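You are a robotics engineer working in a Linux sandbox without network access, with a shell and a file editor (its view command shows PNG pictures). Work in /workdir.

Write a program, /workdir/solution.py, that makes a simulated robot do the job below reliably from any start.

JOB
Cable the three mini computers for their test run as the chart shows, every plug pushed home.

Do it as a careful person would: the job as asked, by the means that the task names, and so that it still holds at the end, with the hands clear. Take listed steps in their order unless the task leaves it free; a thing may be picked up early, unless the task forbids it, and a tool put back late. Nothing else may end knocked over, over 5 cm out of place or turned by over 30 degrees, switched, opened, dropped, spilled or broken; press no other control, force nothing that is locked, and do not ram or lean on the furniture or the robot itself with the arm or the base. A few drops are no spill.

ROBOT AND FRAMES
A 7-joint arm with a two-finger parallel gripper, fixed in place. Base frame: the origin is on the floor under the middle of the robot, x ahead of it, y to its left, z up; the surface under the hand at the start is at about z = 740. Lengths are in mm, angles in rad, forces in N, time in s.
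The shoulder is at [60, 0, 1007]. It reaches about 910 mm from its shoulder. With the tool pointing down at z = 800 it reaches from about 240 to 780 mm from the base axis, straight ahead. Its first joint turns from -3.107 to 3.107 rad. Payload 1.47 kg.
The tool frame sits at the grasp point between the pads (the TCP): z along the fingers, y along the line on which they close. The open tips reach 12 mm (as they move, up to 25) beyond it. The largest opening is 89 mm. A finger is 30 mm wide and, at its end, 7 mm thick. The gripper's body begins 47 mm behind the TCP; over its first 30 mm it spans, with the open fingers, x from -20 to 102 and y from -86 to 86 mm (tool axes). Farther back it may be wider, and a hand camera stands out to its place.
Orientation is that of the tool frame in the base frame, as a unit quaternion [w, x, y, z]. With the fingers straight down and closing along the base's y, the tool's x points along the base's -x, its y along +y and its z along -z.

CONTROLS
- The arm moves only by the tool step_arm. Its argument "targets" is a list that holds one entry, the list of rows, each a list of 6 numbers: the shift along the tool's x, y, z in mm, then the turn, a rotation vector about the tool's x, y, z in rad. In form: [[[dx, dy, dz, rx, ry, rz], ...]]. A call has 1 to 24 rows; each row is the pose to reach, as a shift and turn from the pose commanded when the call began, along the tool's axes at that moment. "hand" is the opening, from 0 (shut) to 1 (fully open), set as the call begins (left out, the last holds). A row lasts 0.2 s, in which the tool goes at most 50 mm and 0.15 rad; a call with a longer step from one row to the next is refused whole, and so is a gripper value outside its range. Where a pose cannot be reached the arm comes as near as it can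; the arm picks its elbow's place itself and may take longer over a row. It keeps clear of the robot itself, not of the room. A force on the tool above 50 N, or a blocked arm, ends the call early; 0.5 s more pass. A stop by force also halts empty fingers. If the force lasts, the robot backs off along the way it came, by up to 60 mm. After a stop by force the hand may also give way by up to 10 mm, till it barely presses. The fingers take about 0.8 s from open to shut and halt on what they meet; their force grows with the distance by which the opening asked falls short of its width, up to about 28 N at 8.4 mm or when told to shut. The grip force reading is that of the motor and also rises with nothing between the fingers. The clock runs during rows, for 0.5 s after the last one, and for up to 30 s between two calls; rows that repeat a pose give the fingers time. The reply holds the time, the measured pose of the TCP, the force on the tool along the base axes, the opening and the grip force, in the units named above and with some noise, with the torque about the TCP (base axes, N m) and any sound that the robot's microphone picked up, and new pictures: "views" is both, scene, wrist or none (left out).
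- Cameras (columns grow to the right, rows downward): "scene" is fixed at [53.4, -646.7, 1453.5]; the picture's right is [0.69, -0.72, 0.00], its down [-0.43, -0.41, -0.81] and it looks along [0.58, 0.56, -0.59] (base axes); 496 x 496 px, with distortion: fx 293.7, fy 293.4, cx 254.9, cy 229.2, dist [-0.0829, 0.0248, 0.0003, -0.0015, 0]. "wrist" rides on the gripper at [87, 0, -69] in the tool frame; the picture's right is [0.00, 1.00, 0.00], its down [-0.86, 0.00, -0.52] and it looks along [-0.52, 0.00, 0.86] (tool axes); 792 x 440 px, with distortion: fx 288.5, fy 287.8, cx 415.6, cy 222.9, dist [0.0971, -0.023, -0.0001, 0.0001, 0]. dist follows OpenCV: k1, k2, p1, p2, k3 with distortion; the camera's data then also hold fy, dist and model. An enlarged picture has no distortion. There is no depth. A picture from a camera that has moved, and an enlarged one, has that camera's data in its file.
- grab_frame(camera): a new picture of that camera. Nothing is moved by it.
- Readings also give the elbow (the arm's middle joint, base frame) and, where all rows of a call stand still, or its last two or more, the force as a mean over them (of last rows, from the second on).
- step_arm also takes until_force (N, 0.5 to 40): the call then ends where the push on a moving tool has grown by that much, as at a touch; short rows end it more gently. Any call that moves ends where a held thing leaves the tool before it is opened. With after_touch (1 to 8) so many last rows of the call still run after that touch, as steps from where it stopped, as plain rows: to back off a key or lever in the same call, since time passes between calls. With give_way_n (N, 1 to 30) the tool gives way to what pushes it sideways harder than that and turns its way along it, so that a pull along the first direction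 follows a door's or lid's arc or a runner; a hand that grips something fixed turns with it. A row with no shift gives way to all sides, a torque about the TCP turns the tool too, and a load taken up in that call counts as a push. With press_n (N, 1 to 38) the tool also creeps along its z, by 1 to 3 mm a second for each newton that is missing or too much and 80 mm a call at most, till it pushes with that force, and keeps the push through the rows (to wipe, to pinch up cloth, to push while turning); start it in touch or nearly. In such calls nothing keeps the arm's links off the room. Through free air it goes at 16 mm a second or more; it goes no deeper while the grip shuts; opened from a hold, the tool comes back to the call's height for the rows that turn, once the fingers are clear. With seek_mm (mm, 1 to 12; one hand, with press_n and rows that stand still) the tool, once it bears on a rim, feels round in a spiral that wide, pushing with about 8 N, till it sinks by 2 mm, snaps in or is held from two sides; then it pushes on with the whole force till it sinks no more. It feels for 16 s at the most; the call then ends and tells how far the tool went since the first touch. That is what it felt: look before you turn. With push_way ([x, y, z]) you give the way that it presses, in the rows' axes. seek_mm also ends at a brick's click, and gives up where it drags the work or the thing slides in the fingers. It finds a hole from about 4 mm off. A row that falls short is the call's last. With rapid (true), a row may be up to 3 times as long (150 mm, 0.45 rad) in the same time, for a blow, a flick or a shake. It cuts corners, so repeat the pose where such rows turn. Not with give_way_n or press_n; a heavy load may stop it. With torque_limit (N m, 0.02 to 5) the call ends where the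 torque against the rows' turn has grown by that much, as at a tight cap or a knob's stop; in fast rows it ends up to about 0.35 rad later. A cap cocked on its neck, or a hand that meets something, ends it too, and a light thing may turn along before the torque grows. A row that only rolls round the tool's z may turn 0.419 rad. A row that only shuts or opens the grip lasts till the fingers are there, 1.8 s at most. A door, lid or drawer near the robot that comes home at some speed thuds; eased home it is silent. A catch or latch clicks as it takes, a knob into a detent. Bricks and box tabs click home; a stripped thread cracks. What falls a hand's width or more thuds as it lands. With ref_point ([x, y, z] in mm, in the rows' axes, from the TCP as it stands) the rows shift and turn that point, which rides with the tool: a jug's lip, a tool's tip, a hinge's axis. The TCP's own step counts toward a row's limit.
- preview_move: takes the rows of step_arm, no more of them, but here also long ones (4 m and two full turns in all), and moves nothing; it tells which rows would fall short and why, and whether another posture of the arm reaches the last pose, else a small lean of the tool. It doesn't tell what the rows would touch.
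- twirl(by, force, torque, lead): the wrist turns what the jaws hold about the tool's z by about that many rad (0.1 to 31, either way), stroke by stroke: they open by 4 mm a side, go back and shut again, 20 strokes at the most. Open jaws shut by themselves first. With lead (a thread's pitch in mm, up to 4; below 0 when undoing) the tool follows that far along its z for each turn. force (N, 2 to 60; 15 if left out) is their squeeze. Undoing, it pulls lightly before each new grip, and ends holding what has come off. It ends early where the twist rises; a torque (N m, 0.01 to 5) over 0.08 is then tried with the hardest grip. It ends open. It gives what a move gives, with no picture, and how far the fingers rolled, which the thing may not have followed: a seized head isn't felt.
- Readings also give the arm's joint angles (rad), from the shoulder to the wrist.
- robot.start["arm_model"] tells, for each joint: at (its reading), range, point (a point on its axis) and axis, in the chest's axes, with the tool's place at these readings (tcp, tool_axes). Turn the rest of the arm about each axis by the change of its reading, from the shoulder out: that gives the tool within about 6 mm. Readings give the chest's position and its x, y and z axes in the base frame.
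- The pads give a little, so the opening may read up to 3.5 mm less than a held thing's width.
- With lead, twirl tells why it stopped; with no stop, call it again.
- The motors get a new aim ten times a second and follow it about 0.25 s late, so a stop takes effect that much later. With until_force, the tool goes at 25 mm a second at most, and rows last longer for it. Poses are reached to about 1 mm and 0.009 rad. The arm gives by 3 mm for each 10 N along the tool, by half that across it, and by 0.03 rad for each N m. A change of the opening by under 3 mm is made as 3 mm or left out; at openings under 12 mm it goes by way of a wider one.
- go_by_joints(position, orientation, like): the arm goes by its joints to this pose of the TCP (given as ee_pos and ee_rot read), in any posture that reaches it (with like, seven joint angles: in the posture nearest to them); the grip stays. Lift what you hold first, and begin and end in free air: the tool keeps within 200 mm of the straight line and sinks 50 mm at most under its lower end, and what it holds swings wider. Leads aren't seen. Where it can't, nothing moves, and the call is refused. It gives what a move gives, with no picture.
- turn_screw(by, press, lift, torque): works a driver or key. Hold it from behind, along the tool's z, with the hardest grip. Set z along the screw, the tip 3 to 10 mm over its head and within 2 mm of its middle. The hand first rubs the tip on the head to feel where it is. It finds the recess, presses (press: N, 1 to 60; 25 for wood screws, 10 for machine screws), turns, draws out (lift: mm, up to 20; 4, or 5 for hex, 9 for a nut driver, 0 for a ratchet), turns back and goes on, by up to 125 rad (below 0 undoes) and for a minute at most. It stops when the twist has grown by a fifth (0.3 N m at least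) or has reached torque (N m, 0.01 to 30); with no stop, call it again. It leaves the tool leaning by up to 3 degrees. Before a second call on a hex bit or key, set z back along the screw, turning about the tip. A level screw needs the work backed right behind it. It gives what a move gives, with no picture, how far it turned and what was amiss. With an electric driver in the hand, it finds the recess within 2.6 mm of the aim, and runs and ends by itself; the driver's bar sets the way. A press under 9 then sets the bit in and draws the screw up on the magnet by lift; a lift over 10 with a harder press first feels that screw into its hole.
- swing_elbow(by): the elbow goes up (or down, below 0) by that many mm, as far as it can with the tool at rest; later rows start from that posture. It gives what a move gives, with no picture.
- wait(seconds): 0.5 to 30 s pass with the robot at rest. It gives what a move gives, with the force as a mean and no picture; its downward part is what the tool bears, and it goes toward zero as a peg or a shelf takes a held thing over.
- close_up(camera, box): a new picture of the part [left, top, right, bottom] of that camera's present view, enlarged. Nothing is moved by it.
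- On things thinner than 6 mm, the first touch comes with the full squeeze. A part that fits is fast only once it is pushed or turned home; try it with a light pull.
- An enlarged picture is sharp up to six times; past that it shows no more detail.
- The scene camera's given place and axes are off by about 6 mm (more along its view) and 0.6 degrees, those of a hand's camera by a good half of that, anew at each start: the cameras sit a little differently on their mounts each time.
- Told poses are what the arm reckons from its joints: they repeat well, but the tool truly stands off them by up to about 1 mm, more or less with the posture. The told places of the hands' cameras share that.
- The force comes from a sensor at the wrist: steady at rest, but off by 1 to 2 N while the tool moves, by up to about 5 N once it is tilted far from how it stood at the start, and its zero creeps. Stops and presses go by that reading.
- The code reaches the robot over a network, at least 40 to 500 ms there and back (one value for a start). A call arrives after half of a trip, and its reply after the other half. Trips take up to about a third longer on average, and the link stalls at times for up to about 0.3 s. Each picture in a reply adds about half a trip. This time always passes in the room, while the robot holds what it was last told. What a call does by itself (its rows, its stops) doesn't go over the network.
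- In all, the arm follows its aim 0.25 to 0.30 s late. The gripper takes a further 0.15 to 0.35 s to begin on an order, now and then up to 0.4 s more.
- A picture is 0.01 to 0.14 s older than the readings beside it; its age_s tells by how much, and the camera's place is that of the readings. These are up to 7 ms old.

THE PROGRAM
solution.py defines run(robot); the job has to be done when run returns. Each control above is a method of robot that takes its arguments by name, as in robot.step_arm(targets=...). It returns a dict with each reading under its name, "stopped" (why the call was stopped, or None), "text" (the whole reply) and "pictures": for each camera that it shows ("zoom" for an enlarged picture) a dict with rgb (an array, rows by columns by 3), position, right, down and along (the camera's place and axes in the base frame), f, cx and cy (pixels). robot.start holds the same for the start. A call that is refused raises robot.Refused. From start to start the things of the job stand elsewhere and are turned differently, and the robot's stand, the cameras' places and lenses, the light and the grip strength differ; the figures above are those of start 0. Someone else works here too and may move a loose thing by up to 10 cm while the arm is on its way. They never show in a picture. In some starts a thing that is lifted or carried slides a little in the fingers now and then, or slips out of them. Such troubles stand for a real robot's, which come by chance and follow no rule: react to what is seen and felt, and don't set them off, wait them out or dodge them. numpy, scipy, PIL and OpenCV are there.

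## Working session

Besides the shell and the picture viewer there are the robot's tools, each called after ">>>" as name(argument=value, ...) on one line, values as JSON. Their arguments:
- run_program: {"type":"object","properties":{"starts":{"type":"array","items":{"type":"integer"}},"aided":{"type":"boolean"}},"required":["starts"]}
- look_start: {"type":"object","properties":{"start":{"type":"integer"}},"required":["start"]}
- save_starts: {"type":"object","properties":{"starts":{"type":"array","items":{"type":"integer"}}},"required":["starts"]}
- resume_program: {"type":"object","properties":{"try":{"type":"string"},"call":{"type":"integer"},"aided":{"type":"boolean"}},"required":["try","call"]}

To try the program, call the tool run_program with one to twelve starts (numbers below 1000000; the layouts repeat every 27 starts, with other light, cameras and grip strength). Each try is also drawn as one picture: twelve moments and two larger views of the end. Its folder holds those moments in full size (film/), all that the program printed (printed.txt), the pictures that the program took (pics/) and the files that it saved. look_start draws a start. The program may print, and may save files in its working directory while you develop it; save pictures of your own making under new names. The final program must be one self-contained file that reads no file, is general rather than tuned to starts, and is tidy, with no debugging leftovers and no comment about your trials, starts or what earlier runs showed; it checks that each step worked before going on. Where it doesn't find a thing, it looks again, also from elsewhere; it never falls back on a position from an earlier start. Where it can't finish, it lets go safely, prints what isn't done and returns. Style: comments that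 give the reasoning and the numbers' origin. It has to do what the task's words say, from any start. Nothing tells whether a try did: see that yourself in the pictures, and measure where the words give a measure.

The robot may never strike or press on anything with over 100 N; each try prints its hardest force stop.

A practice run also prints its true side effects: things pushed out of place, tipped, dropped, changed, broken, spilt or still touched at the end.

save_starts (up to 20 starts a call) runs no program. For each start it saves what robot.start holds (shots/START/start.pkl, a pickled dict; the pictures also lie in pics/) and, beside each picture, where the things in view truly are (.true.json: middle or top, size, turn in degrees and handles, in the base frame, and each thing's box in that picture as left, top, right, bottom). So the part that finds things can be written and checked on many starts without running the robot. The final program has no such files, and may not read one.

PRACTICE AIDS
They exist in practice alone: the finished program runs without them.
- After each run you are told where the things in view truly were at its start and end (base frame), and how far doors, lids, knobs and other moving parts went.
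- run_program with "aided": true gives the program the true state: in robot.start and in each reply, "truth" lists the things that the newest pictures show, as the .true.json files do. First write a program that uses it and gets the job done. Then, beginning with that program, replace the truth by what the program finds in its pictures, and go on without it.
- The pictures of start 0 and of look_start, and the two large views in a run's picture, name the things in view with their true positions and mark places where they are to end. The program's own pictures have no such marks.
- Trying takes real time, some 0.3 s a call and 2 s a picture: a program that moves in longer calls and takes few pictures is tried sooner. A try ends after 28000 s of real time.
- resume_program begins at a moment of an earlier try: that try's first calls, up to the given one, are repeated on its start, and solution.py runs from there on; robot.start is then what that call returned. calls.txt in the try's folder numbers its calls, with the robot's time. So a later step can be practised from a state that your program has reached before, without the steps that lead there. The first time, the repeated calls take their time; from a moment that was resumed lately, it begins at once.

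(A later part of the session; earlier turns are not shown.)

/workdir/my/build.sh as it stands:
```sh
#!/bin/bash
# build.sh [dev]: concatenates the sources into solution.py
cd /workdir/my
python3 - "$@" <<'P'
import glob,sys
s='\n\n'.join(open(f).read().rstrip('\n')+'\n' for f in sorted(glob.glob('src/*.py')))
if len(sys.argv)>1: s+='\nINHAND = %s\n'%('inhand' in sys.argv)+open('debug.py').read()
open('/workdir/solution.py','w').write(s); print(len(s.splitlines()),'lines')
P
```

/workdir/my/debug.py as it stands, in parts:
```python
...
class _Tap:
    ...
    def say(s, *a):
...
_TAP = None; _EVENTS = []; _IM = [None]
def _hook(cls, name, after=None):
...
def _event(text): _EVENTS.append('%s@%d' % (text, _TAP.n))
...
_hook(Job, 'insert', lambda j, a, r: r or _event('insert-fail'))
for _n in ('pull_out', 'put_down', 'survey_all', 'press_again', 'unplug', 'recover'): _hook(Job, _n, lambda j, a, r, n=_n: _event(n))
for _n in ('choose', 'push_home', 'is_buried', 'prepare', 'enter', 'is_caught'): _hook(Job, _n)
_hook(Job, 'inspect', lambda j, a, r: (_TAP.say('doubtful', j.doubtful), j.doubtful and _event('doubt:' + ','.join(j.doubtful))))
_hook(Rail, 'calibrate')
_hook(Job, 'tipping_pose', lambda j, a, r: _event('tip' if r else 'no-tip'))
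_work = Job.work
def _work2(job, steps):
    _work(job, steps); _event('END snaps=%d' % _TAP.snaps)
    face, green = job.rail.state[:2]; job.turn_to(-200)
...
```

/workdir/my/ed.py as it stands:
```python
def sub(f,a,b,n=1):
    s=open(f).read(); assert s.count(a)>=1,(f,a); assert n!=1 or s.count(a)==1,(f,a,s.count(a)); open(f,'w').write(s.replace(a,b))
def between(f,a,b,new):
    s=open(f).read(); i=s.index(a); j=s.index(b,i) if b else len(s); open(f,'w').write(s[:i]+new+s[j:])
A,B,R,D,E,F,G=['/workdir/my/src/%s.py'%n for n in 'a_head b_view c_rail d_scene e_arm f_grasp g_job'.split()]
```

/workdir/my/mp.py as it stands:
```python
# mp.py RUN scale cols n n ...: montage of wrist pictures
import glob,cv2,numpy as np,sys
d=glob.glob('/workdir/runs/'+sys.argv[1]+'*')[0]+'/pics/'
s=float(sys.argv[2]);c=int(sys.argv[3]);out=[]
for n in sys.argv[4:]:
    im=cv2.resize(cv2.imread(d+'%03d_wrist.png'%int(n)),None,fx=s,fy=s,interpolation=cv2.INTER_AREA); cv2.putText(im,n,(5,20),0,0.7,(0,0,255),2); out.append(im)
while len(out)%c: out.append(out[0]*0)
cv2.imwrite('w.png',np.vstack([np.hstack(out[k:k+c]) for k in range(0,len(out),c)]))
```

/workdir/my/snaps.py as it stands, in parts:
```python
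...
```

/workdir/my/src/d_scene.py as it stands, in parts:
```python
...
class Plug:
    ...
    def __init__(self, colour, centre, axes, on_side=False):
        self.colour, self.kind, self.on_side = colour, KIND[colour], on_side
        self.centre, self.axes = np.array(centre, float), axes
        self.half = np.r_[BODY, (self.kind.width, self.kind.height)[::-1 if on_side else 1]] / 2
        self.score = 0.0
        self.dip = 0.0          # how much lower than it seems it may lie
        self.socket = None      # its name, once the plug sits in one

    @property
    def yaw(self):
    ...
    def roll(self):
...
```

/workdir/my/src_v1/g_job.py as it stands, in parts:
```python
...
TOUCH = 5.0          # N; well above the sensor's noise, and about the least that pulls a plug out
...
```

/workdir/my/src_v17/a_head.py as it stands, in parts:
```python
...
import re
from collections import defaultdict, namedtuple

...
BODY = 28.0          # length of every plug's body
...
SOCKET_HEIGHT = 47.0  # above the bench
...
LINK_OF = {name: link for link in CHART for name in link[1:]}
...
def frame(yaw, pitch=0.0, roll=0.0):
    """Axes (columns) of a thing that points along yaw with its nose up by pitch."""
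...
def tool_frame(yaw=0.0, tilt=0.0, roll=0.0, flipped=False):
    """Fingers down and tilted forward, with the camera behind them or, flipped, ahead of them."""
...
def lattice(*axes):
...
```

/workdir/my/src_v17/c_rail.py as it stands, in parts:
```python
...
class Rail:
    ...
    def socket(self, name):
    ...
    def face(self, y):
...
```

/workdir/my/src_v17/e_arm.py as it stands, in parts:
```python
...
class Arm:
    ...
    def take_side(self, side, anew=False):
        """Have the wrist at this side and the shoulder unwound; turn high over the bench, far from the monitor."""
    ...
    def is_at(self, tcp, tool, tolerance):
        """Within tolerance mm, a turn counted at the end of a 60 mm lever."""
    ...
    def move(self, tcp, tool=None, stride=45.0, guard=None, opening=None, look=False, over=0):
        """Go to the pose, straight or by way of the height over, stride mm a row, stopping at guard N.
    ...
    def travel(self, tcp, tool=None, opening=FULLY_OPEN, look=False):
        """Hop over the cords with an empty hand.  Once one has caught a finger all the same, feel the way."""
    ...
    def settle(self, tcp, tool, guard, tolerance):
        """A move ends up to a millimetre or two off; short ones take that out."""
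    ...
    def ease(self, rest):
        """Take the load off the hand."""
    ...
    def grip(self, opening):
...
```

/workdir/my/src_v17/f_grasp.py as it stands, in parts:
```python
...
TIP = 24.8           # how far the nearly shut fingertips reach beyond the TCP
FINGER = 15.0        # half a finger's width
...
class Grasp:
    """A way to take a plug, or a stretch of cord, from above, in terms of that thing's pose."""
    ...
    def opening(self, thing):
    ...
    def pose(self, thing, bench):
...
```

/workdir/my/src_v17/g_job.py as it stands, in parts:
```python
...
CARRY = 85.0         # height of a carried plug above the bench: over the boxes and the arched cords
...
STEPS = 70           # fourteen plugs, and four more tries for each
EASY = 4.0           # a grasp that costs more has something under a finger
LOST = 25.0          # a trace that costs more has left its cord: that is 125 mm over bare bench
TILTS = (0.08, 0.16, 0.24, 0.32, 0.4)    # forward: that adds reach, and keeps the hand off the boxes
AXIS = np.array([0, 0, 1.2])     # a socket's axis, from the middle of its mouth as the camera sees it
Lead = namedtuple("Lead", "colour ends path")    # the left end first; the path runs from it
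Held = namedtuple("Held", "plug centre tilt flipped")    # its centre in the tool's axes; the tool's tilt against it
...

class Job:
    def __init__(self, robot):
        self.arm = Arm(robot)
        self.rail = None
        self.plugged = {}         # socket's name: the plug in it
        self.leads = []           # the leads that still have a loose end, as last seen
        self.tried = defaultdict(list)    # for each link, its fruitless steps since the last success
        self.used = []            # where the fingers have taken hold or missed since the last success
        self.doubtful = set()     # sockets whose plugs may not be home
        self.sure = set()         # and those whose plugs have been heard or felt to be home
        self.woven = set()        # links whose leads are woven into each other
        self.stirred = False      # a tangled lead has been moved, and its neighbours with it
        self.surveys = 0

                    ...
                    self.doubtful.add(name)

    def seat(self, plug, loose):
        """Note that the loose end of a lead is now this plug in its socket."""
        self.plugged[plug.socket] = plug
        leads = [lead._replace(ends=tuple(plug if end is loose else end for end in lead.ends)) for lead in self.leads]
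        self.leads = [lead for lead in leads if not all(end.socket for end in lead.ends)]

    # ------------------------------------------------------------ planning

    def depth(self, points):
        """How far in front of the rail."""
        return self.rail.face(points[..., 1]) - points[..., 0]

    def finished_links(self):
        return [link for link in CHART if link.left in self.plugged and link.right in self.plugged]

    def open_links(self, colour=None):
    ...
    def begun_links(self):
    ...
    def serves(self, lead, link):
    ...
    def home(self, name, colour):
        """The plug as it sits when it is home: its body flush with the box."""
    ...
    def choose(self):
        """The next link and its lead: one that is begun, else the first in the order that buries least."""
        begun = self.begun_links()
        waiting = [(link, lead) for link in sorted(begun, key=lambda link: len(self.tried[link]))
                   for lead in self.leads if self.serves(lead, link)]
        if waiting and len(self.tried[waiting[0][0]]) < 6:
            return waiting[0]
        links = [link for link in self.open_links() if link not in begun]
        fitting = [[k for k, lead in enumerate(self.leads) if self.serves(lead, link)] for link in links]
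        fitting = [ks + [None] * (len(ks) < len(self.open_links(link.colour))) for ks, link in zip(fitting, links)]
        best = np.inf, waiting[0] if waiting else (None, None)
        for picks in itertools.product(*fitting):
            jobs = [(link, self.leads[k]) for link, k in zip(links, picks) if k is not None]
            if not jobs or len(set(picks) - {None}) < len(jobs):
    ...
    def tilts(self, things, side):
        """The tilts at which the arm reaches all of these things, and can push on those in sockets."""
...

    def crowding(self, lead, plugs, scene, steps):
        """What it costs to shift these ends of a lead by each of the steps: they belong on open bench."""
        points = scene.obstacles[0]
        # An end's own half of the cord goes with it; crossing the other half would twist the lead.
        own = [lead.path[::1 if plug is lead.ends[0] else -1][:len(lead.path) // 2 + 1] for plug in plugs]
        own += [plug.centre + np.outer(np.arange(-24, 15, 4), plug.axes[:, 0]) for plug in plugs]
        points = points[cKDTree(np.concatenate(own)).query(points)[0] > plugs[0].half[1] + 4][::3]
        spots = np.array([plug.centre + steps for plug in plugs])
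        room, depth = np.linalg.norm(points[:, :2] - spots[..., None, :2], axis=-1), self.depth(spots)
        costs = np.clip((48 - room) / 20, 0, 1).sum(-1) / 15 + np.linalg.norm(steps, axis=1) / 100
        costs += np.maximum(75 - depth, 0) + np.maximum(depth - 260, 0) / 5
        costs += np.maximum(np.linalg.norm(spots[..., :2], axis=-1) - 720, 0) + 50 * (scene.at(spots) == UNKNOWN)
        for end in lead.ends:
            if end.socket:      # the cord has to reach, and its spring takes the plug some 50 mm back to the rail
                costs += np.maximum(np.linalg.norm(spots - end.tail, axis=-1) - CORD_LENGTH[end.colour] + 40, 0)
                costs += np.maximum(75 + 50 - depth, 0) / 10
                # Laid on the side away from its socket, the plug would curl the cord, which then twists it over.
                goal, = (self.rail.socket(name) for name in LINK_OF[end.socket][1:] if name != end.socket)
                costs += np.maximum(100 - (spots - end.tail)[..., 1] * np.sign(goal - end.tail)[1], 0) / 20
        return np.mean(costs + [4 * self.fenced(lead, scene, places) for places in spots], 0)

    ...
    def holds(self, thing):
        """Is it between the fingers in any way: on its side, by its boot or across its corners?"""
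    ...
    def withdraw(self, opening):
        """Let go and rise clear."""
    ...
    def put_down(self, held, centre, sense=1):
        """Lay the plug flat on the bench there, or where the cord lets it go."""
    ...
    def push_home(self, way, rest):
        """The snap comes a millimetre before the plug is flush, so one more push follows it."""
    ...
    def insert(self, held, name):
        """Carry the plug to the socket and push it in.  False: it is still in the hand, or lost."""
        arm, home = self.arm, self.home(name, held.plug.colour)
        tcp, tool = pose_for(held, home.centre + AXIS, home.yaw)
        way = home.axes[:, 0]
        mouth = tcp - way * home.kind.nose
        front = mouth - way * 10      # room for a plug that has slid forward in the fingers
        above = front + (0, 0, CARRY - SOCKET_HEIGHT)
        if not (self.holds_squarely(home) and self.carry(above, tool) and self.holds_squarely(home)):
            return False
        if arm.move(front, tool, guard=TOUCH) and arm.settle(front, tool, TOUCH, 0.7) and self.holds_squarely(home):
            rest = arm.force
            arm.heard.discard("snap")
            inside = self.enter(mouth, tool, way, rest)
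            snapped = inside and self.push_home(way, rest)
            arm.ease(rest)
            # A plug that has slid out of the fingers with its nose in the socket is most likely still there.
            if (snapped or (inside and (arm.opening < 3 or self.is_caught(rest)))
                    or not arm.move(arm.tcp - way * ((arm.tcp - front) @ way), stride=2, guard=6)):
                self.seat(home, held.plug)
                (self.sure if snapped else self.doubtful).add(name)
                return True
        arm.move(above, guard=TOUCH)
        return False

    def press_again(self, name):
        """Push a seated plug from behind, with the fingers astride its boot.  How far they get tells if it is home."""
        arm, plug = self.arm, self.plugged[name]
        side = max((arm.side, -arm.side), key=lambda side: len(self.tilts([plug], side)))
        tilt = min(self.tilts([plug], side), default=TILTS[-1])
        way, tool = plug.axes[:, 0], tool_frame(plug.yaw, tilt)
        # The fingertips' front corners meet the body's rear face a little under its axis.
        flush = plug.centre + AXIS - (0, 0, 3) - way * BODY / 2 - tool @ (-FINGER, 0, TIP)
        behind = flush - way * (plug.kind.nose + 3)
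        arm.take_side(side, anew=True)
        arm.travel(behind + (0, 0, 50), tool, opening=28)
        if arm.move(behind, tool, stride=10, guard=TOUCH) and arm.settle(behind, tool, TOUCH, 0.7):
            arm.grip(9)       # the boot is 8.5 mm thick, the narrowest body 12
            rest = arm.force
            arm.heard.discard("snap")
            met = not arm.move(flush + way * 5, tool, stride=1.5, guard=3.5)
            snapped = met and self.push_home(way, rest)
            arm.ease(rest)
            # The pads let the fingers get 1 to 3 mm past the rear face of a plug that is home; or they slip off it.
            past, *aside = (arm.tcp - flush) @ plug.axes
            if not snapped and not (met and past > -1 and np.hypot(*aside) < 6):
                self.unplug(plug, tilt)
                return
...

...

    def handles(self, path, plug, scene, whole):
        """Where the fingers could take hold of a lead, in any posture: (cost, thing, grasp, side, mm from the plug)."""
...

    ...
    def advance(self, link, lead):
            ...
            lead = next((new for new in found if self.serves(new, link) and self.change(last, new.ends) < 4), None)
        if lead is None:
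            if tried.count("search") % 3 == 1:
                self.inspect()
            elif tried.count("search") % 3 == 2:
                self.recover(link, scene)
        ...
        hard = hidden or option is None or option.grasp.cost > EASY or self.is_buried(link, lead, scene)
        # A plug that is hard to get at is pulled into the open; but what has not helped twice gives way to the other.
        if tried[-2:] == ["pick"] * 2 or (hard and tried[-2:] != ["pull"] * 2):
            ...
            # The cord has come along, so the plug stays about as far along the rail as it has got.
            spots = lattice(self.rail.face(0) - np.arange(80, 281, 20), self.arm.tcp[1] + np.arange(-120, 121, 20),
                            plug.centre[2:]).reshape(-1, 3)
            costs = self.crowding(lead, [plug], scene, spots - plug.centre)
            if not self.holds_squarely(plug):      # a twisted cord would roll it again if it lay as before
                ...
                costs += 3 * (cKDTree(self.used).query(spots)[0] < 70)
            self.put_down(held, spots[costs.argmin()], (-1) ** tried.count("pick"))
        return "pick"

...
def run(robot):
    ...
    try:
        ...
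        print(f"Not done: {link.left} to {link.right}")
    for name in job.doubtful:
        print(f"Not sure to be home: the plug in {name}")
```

View /workdir/my/w.png

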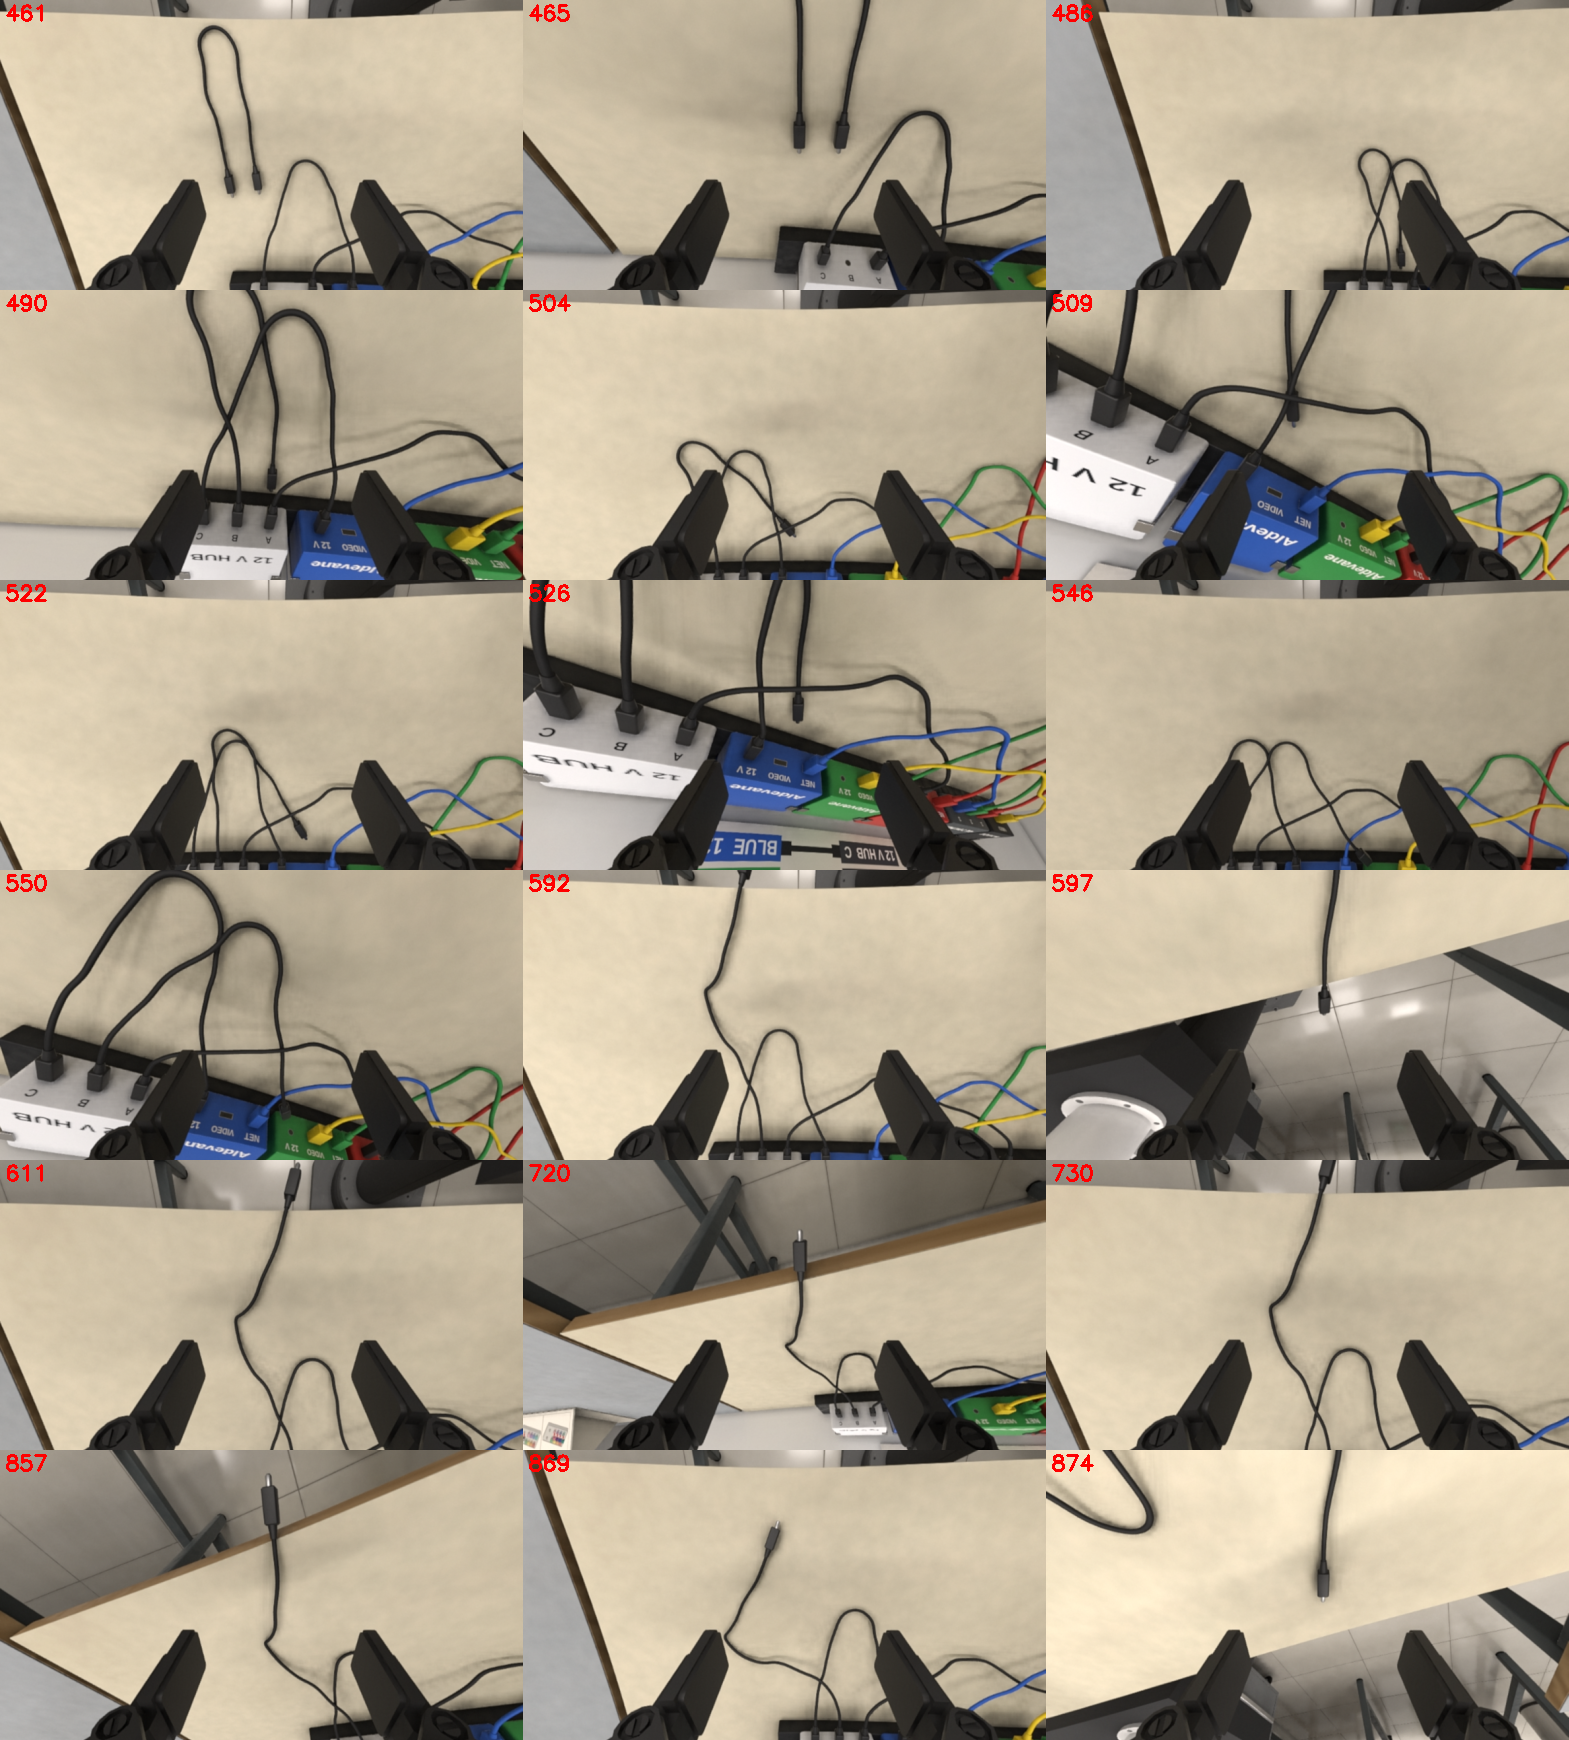

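```bash
cd /workdir/my; python3 - <<'P'
exec(open('ed.py').read())
sub(A,'from collections import defaultdict, namedtuple','from collections import Counter, defaultdict, namedtuple')
sub(D,'''        self.socket = None      # its name, once the plug sits in one
''','''        self.socket = None      # its name, once the plug sits in one
        self.snapped = False    # it has been heard to go home there
''')
sub(G,'''EASY = 4.0 ''','''PATIENCE = 7         # fruitless steps after which picks, pulls and searches have each had their turn
EASY = 4.0 ''')
sub(G,'''        self.woven = set() ''','''        self.undone = Counter()   # how often each link has had a plug drawn out again
        self.woven = set() ''')
sub(G,'''    # ------------------------------------------------------------ planning
''','''    def unseat(self, plug):
        """Note that this plug is a loose end again."""
        link = LINK_OF[plug.socket]
        if link in self.finished_links():
            ends = self.plugged[link.left], self.plugged[link.right]
            self.leads.append(Lead(link.colour, ends, np.array([end.tail for end in ends])))
        del self.plugged[plug.socket]
        self.sure.discard(plug.socket)
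        self.undone[link] += 1
        plug.socket = None

    # ------------------------------------------------------------ planning
''')
sub(G,'''len(self.tried[waiting[0][0]]) < 6:''','''len(self.tried[waiting[0][0]]) < PATIENCE + 2:''')
between(G,'    def press_again(self, name):','    def handles(','''    def face_socket(self, plug):
        """Ready the wrist for working on a seated plug; the least tilt at which the hand can."""
        side = max((self.arm.side, -self.arm.side), key=lambda side: len(self.tilts([plug], side)))
        self.arm.take_side(side, anew=True)
        return min(self.tilts([plug], side), default=TILTS[-1])

    def press_again(self, name):
        """Push a seated plug from behind, with the fingers astride its boot.  If it won't go home, lay it down."""
        arm, plug, link = self.arm, self.plugged[name], LINK_OF[name]
        tilt = self.face_socket(plug)
        way, tool = plug.axes[:, 0], tool_frame(plug.yaw, tilt)
        # The fingertips' front corners meet the body's rear face a little under its axis.
        flush = plug.centre + AXIS - (0, 0, 3) - way * BODY / 2 - tool @ (-FINGER, 0, TIP)
        behind = flush - way * (plug.kind.nose + 3)
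        arm.travel(behind + (0, 0, 50), tool, opening=28)
        if arm.move(behind, tool, stride=10, guard=TOUCH) and arm.settle(behind, tool, TOUCH, 0.7):
            arm.grip(9)       # the boot is 8.5 mm thick, the narrowest body 12
            rest = arm.force
            arm.heard.discard("snap")
            met = not arm.move(flush + way * 5, tool, stride=1.5, guard=3.5)
            snapped = met and self.push_home(way, rest)
            arm.ease(rest)
            plug.snapped |= "snap" in arm.heard
            # The pads let the fingers get 1 to 3 mm past the rear face of a plug that is home; or they slip off it.
            # One with a cord pinched round its nose feels much the same, but never snaps.
            past, *aside = (arm.tcp - flush) @ plug.axes
            felt = met and past > -1 and np.hypot(*aside) < 6 and (plug.snapped or self.undone[link] > 2)
            if not (snapped or felt):
                held = self.draw_out(plug, tilt)
                self.unseat(plug)
                self.tried[link].append("press")
                if held:
                    self.put_down(held, plug.centre - way * 70)
                return
            self.sure.add(name)
        self.withdraw(20)

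    def draw_out(self, plug, tilt):
        """From near by, take a seated plug by its body and pull it from its socket."""
        arm, grasp = self.arm, Grasp(6.5, (4, 4), tilt)
        tcp, tool = grasp.pose(plug, self.rail.bench)
        arm.grip(grasp.opening(plug))
        arm.move(tcp, tool, stride=3, guard=TOUCH)
        if arm.is_at(tcp, tool, 12):      # half the body is between the pads
            arm.grip(0)
            held = Held(plug, (plug.centre - arm.tcp) @ arm.tool, tilt, False)
            if self.holds(plug) and arm.move(arm.tcp - plug.axes[:, 0] * 30, stride=3, guard=39):
                return held
        self.withdraw(grasp.opening(plug))
        return None

    def start_afresh(self, link, scene):
        """When the loose end of a begun lead can't be had, unplug the other and draw the lead into the open by it."""
        lead = next((lead for lead in self.leads if self.serves(lead, link)), None)
        if (lead is None or link not in self.begun_links() or link in self.woven
                or len(self.tried[link]) not in (PATIENCE, PATIENCE + 1) or self.undone[link] > 1):
            return False
        plug = next(end for end in lead.ends if end.socket)
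        tilt = self.face_socket(plug)
        tcp, tool = Grasp(6.5, (4, 4), tilt).pose(plug, self.rail.bench)
        self.arm.travel(tcp + (0, 0, 50), tool, opening=28)
        held = self.draw_out(plug, tilt)
        if held:
            self.unseat(plug)
            self.tried[link].clear()
            self.arm.heard.discard("pop")
            self.arm.move(self.arm.tcp + (0, 0, CARRY - SOCKET_HEIGHT), guard=TOUCH)
            # Beyond the arches, but with the folded lead's 190 mm still on the bench.
            spots = self.spots_near_hand(180, 220)
            self.put_down(held, spots[self.crowding(lead, [plug], scene, spots - plug.centre).argmin()])
        return True

''')
sub(G,'''    def crowding(self, lead, plugs, scene, steps):''','''    def spots_near_hand(self, nearest, farthest):
        """Places for a plug on the bench, within these distances from the rail."""
        return lattice(self.rail.face(0) - np.arange(nearest, farthest + 1, 20),
                       self.arm.tcp[1] + np.arange(-120, 121, 20), (self.rail.bench + 6,)).reshape(-1, 3)

    def crowding(self, lead, plugs, scene, steps):''')
sub(G,'''        if lead is None:
            if tried.count("search") % 3 == 1:''','''        if lead is None:
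            if self.start_afresh(link, scene):
                return "undo"
            if tried.count("search") % 3 == 1:''')
sub(G,'''        # A plug that is hard to get at is pulled''','''        if (hard or tried[-1:] == ["pick"]) and self.start_afresh(link, scene):
            return "undo"
        # A plug that is hard to get at is pulled''')
sub(G,'''            spots = lattice(self.rail.face(0) - np.arange(80, 281, 20), self.arm.tcp[1] + np.arange(-120, 121, 20),
                            plug.centre[2:]).reshape(-1, 3)
''','''            spots = self.spots_near_hand(80, 280)
''')
sub(G,'''(-1) ** tried.count("pick"))''','''righting_sense(lead, plug) * (-1) ** (tried.count("pick") // 2))''')
sub(G,'''class Job:
''','''def righting_sense(lead, plug):
    """Which way a plug on its side must roll so that its lead comes to lie uncrossed, the left half on the left."""
    area = np.cross(lead.path, np.roll(lead.path, -1, axis=0)).sum(0)      # upward once it lies so
    return 1 if area @ frame(plug.yaw)[:, 1] > 0 else -1


class Job:
''')
sub(G,'''    for name in job.doubtful:
        print(f"Not sure to be home: the plug in {name}")''','''    for name, plug in job.plugged.items():
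        if name in job.doubtful or not plug.snapped:
            print(f"Not sure to be home: the plug in {name}")''')
P
grep -n "righting_sense" src/g_job.py; awk 'length>120 {print FILENAME": "FNR": "$0}' src/*.py; grep -h "tipping_pose" /workdir/runs/0{2,3}*/trace.txt | wc -l;  for f in $(grep -l "tipping_pose" /workdir/runs/0{2,3}*/trace.txt); do echo $f $(grep -c "^tipping_pose" $f); done
```

```text
29:def righting_sense(lead, plug):
774:            self.put_down(held, spots[costs.argmin()], righting_sense(lead, plug) * (-1) ** (tried.count("pick") // 2))
29
/workdir/runs/021_start50/trace.txt 2
/workdir/runs/024_start139/trace.txt 1
/workdir/runs/035_start102/trace.txt 6
/workdir/runs/035_start156/trace.txt 1
/workdir/runs/035_start247/trace.txt 12
/workdir/runs/036_start247/trace.txt 1
/workdir/runs/037_start274/trace.txt 4
/workdir/runs/038_start328/trace.txt 2
```

```bash
cd /workdir/my; python3 - <<'P'
exec(open('ed.py').read())
sub(G,'''                self.seat(home, held.plug)
''','''                home.snapped = "snap" in arm.heard
                self.seat(home, held.plug)
''')
sub(G,'''            if self.holds(plug) and arm.move(arm.tcp - plug.axes[:, 0] * 30, stride=3, guard=39):''','''            if self.holds(plug) and arm.move(arm.tcp - plug.axes[:, 0] * 30, stride=3, guard=39) and self.holds(plug):''')
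P
cat exp3.py; cat off.py; sed -n 280,312p /workdir/runs/040_start131/calls.txt | awk '{printf "%s:%s%s ", $1,$2,($4=="step_arm"?"":"J")}'; echo; sed -n 340,420p /workdir/runs/040_start136/calls.txt | awk '{printf "%s:%s%s ", $1,$2,($4=="step_arm"?"":"J")}'; for s in 131 136; do grep -n go_by /workdir/runs/040_start$s/calls.txt | cut -d: -f1 | awk '$1<460' | tr '\n' ' '; echo; done
```

```text
# resumed state: take the seated plugs as given, then work on
_work3 = Job.work
def _resumed(job, steps):
    for name, link in LINK_OF.items():
        if name not in LOOSE:
            job.plugged[name] = job.home(name, link.colour); job.sure.add(name)
    job.leads = []; job.survey_all()
    _work3(job, N)
Job.work = _resumed
# offline harness: execute the src files into one namespace
import glob,pickle,os,sys,time
_src=''.join(open(f).read() for f in sorted(glob.glob('/workdir/my/src/*.py')))
exec(compile(_src,'src','exec'))
np.set_printoptions(suppress=True,precision=2,linewidth=200)
S7=(10,18,23,12,3,20,25,4,22,8,13,24)
PAL=np.array([(90,90,90),(235,235,235),(0,200,230),(40,40,220),(40,170,40),(220,90,30),(0,0,0)],np.uint8)
def load7(st):
    s,log=pickle.load(open(f'/workdir/runs/007_start{st}/log.pkl','rb'))
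    mount=ArmModel(s); V=[View(r,mount) for t,r in log if t in('over','cal')]
    rail=Rail.find(V[0],740.); g=rail.state[:2].copy(); ok=rail.calibrate(V,mount); assert ok
    views=[View(r,mount).label(rail) for t,r in log if t=='survey']
    T=[]
    for t,r in log:
        for q in r['truth']:
            if 'plug' in q['name'] and not any(np.linalg.norm(np.array(q['centre'])-o['centre'])<5 for o in T): T.append(q)
    return rail,mount,views,T,g
def topview(sc,k=2):
    c=sc.cells; occ=c>BENCH; top=c.shape[2]-1-occ[...,::-1].argmax(-1)
    lab=np.where(occ.any(-1),np.take_along_axis(c,top[...,None],-1)[...,0],np.where(sc.well_seen,1,0))
    im=PAL[lab].astype(float); h=np.where(occ.any(-1),top,0)[...,None]/30.
    im=(im*(1-h)+h*np.array([255,0,255])).astype(np.uint8)
    im=cv2.resize(im[::-1,::-1],None,fx=k,fy=k,interpolation=cv2.INTER_NEAREST)
    def px(p):
        p=np.asarray(p,float); i=(p[...,:2]-sc.origin[:2])/sc.CELL[:2]
        return np.stack([(c.shape[1]-0.5-i[...,1])*k,(c.shape[0]-0.5-i[...,0])*k],-1).round().astype(np.int32)
    return im,px
def drawplug(im,px,p,col=(255,0,255),txt=None):
    h=p.half; c=np.array([(1,1),(1,-1),(-1,-1),(-1,1)])*h[:2]@p.axes[:,:2].T+p.centre
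    cv2.polylines(im,[px(c)],True,col,1); cv2.line(im,tuple(map(int,px(p.centre))),tuple(map(int,px(p.centre+24*p.axes[:,0]))),col,1)
    cv2.putText(im,txt or '%.2f'%p.score,tuple(map(int,px(p.centre+32*p.axes[:,0])+[-12,0])),0,0.4,col,1)
def truthplug(q):
    col={'yel':YELLOW,'red':RED,'gre':GREEN,'blu':BLUE,'bla':BLACK}[q['name'][:3]]
    a=np.radians(q['yaw']+90); c=np.array(q['centre'])+heading(a)*(12-KIND[col].nose)/2
    return col,c,a
def crop(v,p,half=45,k=3):
    u=v.project(p.centre if hasattr(p,'centre') else np.array(p,float)); M=np.array([[k,0,k*(half-u[0])],[0,k,k*(half-u[1])]],float); n=2*half*k
    a=cv2.warpAffine(v.rgb[...,::-1],M,(n,n),flags=cv2.INTER_NEAREST); b=cv2.warpAffine(PAL[v.labels],M,(n,n),flags=cv2.INTER_NEAREST)
    if hasattr(p,'centre'):
        for q in v.project(p.outline(v.position)[0])@M[:,:2].T+M[:,2]:
            for im in(a,b): cv2.circle(im,tuple(map(int,q.round())),1,(255,0,255),-1)
    return np.vstack([a,b])
def nearviews(views,c,n=6):
    c=np.array(c,float)
    return sorted((v for v in views if v.sample(v.labels,c[None,None],0)),key=lambda v:np.linalg.norm(v.position-c))[:n]
def loadlog(run):
    f=open(glob.glob('/workdir/runs/'+run+'*')[0]+'/log.pkl','rb'); L=[]
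    while True:
        try: L.append(pickle.load(f))
        except Exception: return L
def decoded(r):
    return dict(r,pictures={k:dict(p,rgb=cv2.imdecode(p['rgb'],1)) for k,p in r['pictures'].items()})
def short(r):
    return '; '.join(l for l in r['text'].splitlines() if not l.startswith(('chest','joints allow','clock','opening','finger_force')))
def recal(run):
    L=loadlog(run); model=ArmModel(L[0][2]); V=[]
    for n,kw,r in L[1:]:
        if 'wrist' in r.get('pictures',{}): V.append(View(decoded(r),model))
        if len(V)==23: break
    rail=Rail.find(V[0],740.); V=V[1:]
    rail.calibrate(V,model)
    return L,model,rail
def takes(run):
    """(call number of the hover picture, colour, centre, yaw, pitch, roll, score) for each take"""
    import re
    out=[]; n=hover=0
    for l in open(glob.glob('/workdir/runs/'+run+'*')[0]+'/trace.txt'):
        m=re.match(r'\s+#(\d+)',l)
        if m: n=int(m[1])
        m=re.match(r'take\(<(\w+) \[ *([-\d.]+) +([-\d.]+) +([-\d.]+) *\] y(\S+) p(\S+) r(\S+) s(\S+) >',l)
        if m and float(m[8])>0: out.append((n,'? bench yellow red green blue black'.split().index(m[1]),np.array(m.groups()[1:4],float),*np.radians(np.array(m.groups()[4:7],float)),float(m[8])))
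    return out
def lastviews(L,model,rail,n,k=7):
    idx=[i for i in range(n,0,-1) if 'wrist' in L[i][2].get('pictures',{}) and L[i][2].get('opening',99)>80][:k]
    return [View(decoded(L[i][2]),model).label(rail) for i in idx]
280:786.3 281:794.1 282:796.4 283:799.2 284:803.2 285:804.8 286:806.0 287:807.5 288:808.8 289:810.0 290:814.2 291:817.4 292:819.9 293:822.5 294:824.8 295:827.3 296:829.9 297:836.7 298:838.7 299:841.5 300:843.6 301:847.7 302:849.2 303:850.8 304:855.2 305:858.2 306:860.7 307:863.1 308:865.9 309:868.8 310:871.7 311:878.1 312:880.6 
340:895.2 341:898.1 342:901.0 343:903.9 344:909.3 345:911.1 346:914.5 347:917.3 348:919.7 349:921.2 350:922.2 351:925.2 352:926.4 353:927.5 354:931.4 355:936.2 356:938.5 357:939.4 358:940.4 359:941.4 360:944.8 361:946.4 362:947.8 363:949.2 364:950.5 365:952.1 366:953.5 367:955.1 368:956.5 369:957.9 370:959.2 371:961.1 372:962.7 373:964.2 374:965.8 375:968.2 376:969.5 377:971.0 378:973.5 379:974.6J 380:976.9 381:979.7 382:980.7 383:982.3 384:984.7 385:986.3 386:987.6 387:989.2 388:990.8 389:992.2 390:993.5 391:994.9 392:996.3 393:998.2 394:1000.4 395:1003.2 396:1007.4 397:1010.8 398:1013.9 399:1017.2 400:1020.4 401:1023.7 402:1025.4 403:1032.9J 404:1035.8 405:1039.2 406:1042.3 407:1045.6 408:1048.7 409:1052.1 410:1057.8 411:1060.7 412:1063.2 413:1065.9 414:1068.8 415:1071.8 416:1078.2 417:1080.4 418:1083.7 419:1086.4 420:1088.0 2 16 87 95 205 220 228 236 244 274 332 340 383 414 433 
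2 16 29 142 184 212 326 379 403 
```

```bash
cd /workdir/my; python3 - <<'P'
exec(open('ed.py').read())
sub('debug.py',"'press_again', 'unplug', 'recover')","'press_again', 'draw_out', 'recover')")
sub('debug.py',"_hook(Rail, 'calibrate')","""_hook(Rail, 'calibrate')
_hook(Job, 'start_afresh', lambda j, a, r: r and _event('AFRESH'))
_sense = righting_sense
def righting_sense(lead, plug):
    _TAP.say('area', np.cross(lead.path, np.roll(lead.path, -1, axis=0)).sum(0) @ frame(plug.yaw) / 2); return _sense(lead, plug)""")
sub('off.py','np.where(sc.well_seen,1,0)','np.where(c[...,2]>0,1,0)')
sub('exp3.py',"job.sure.add(name)","job.sure.add(name); job.plugged[name].snapped = True")
sub('st.py',"'unplug'","'draw_out'")
P
./build.sh dev; echo "STEPS = 45" >> ../solution.py; python3 -c "exec(open('/workdir/solution.py').read())"
```

```text
1890 lines
```

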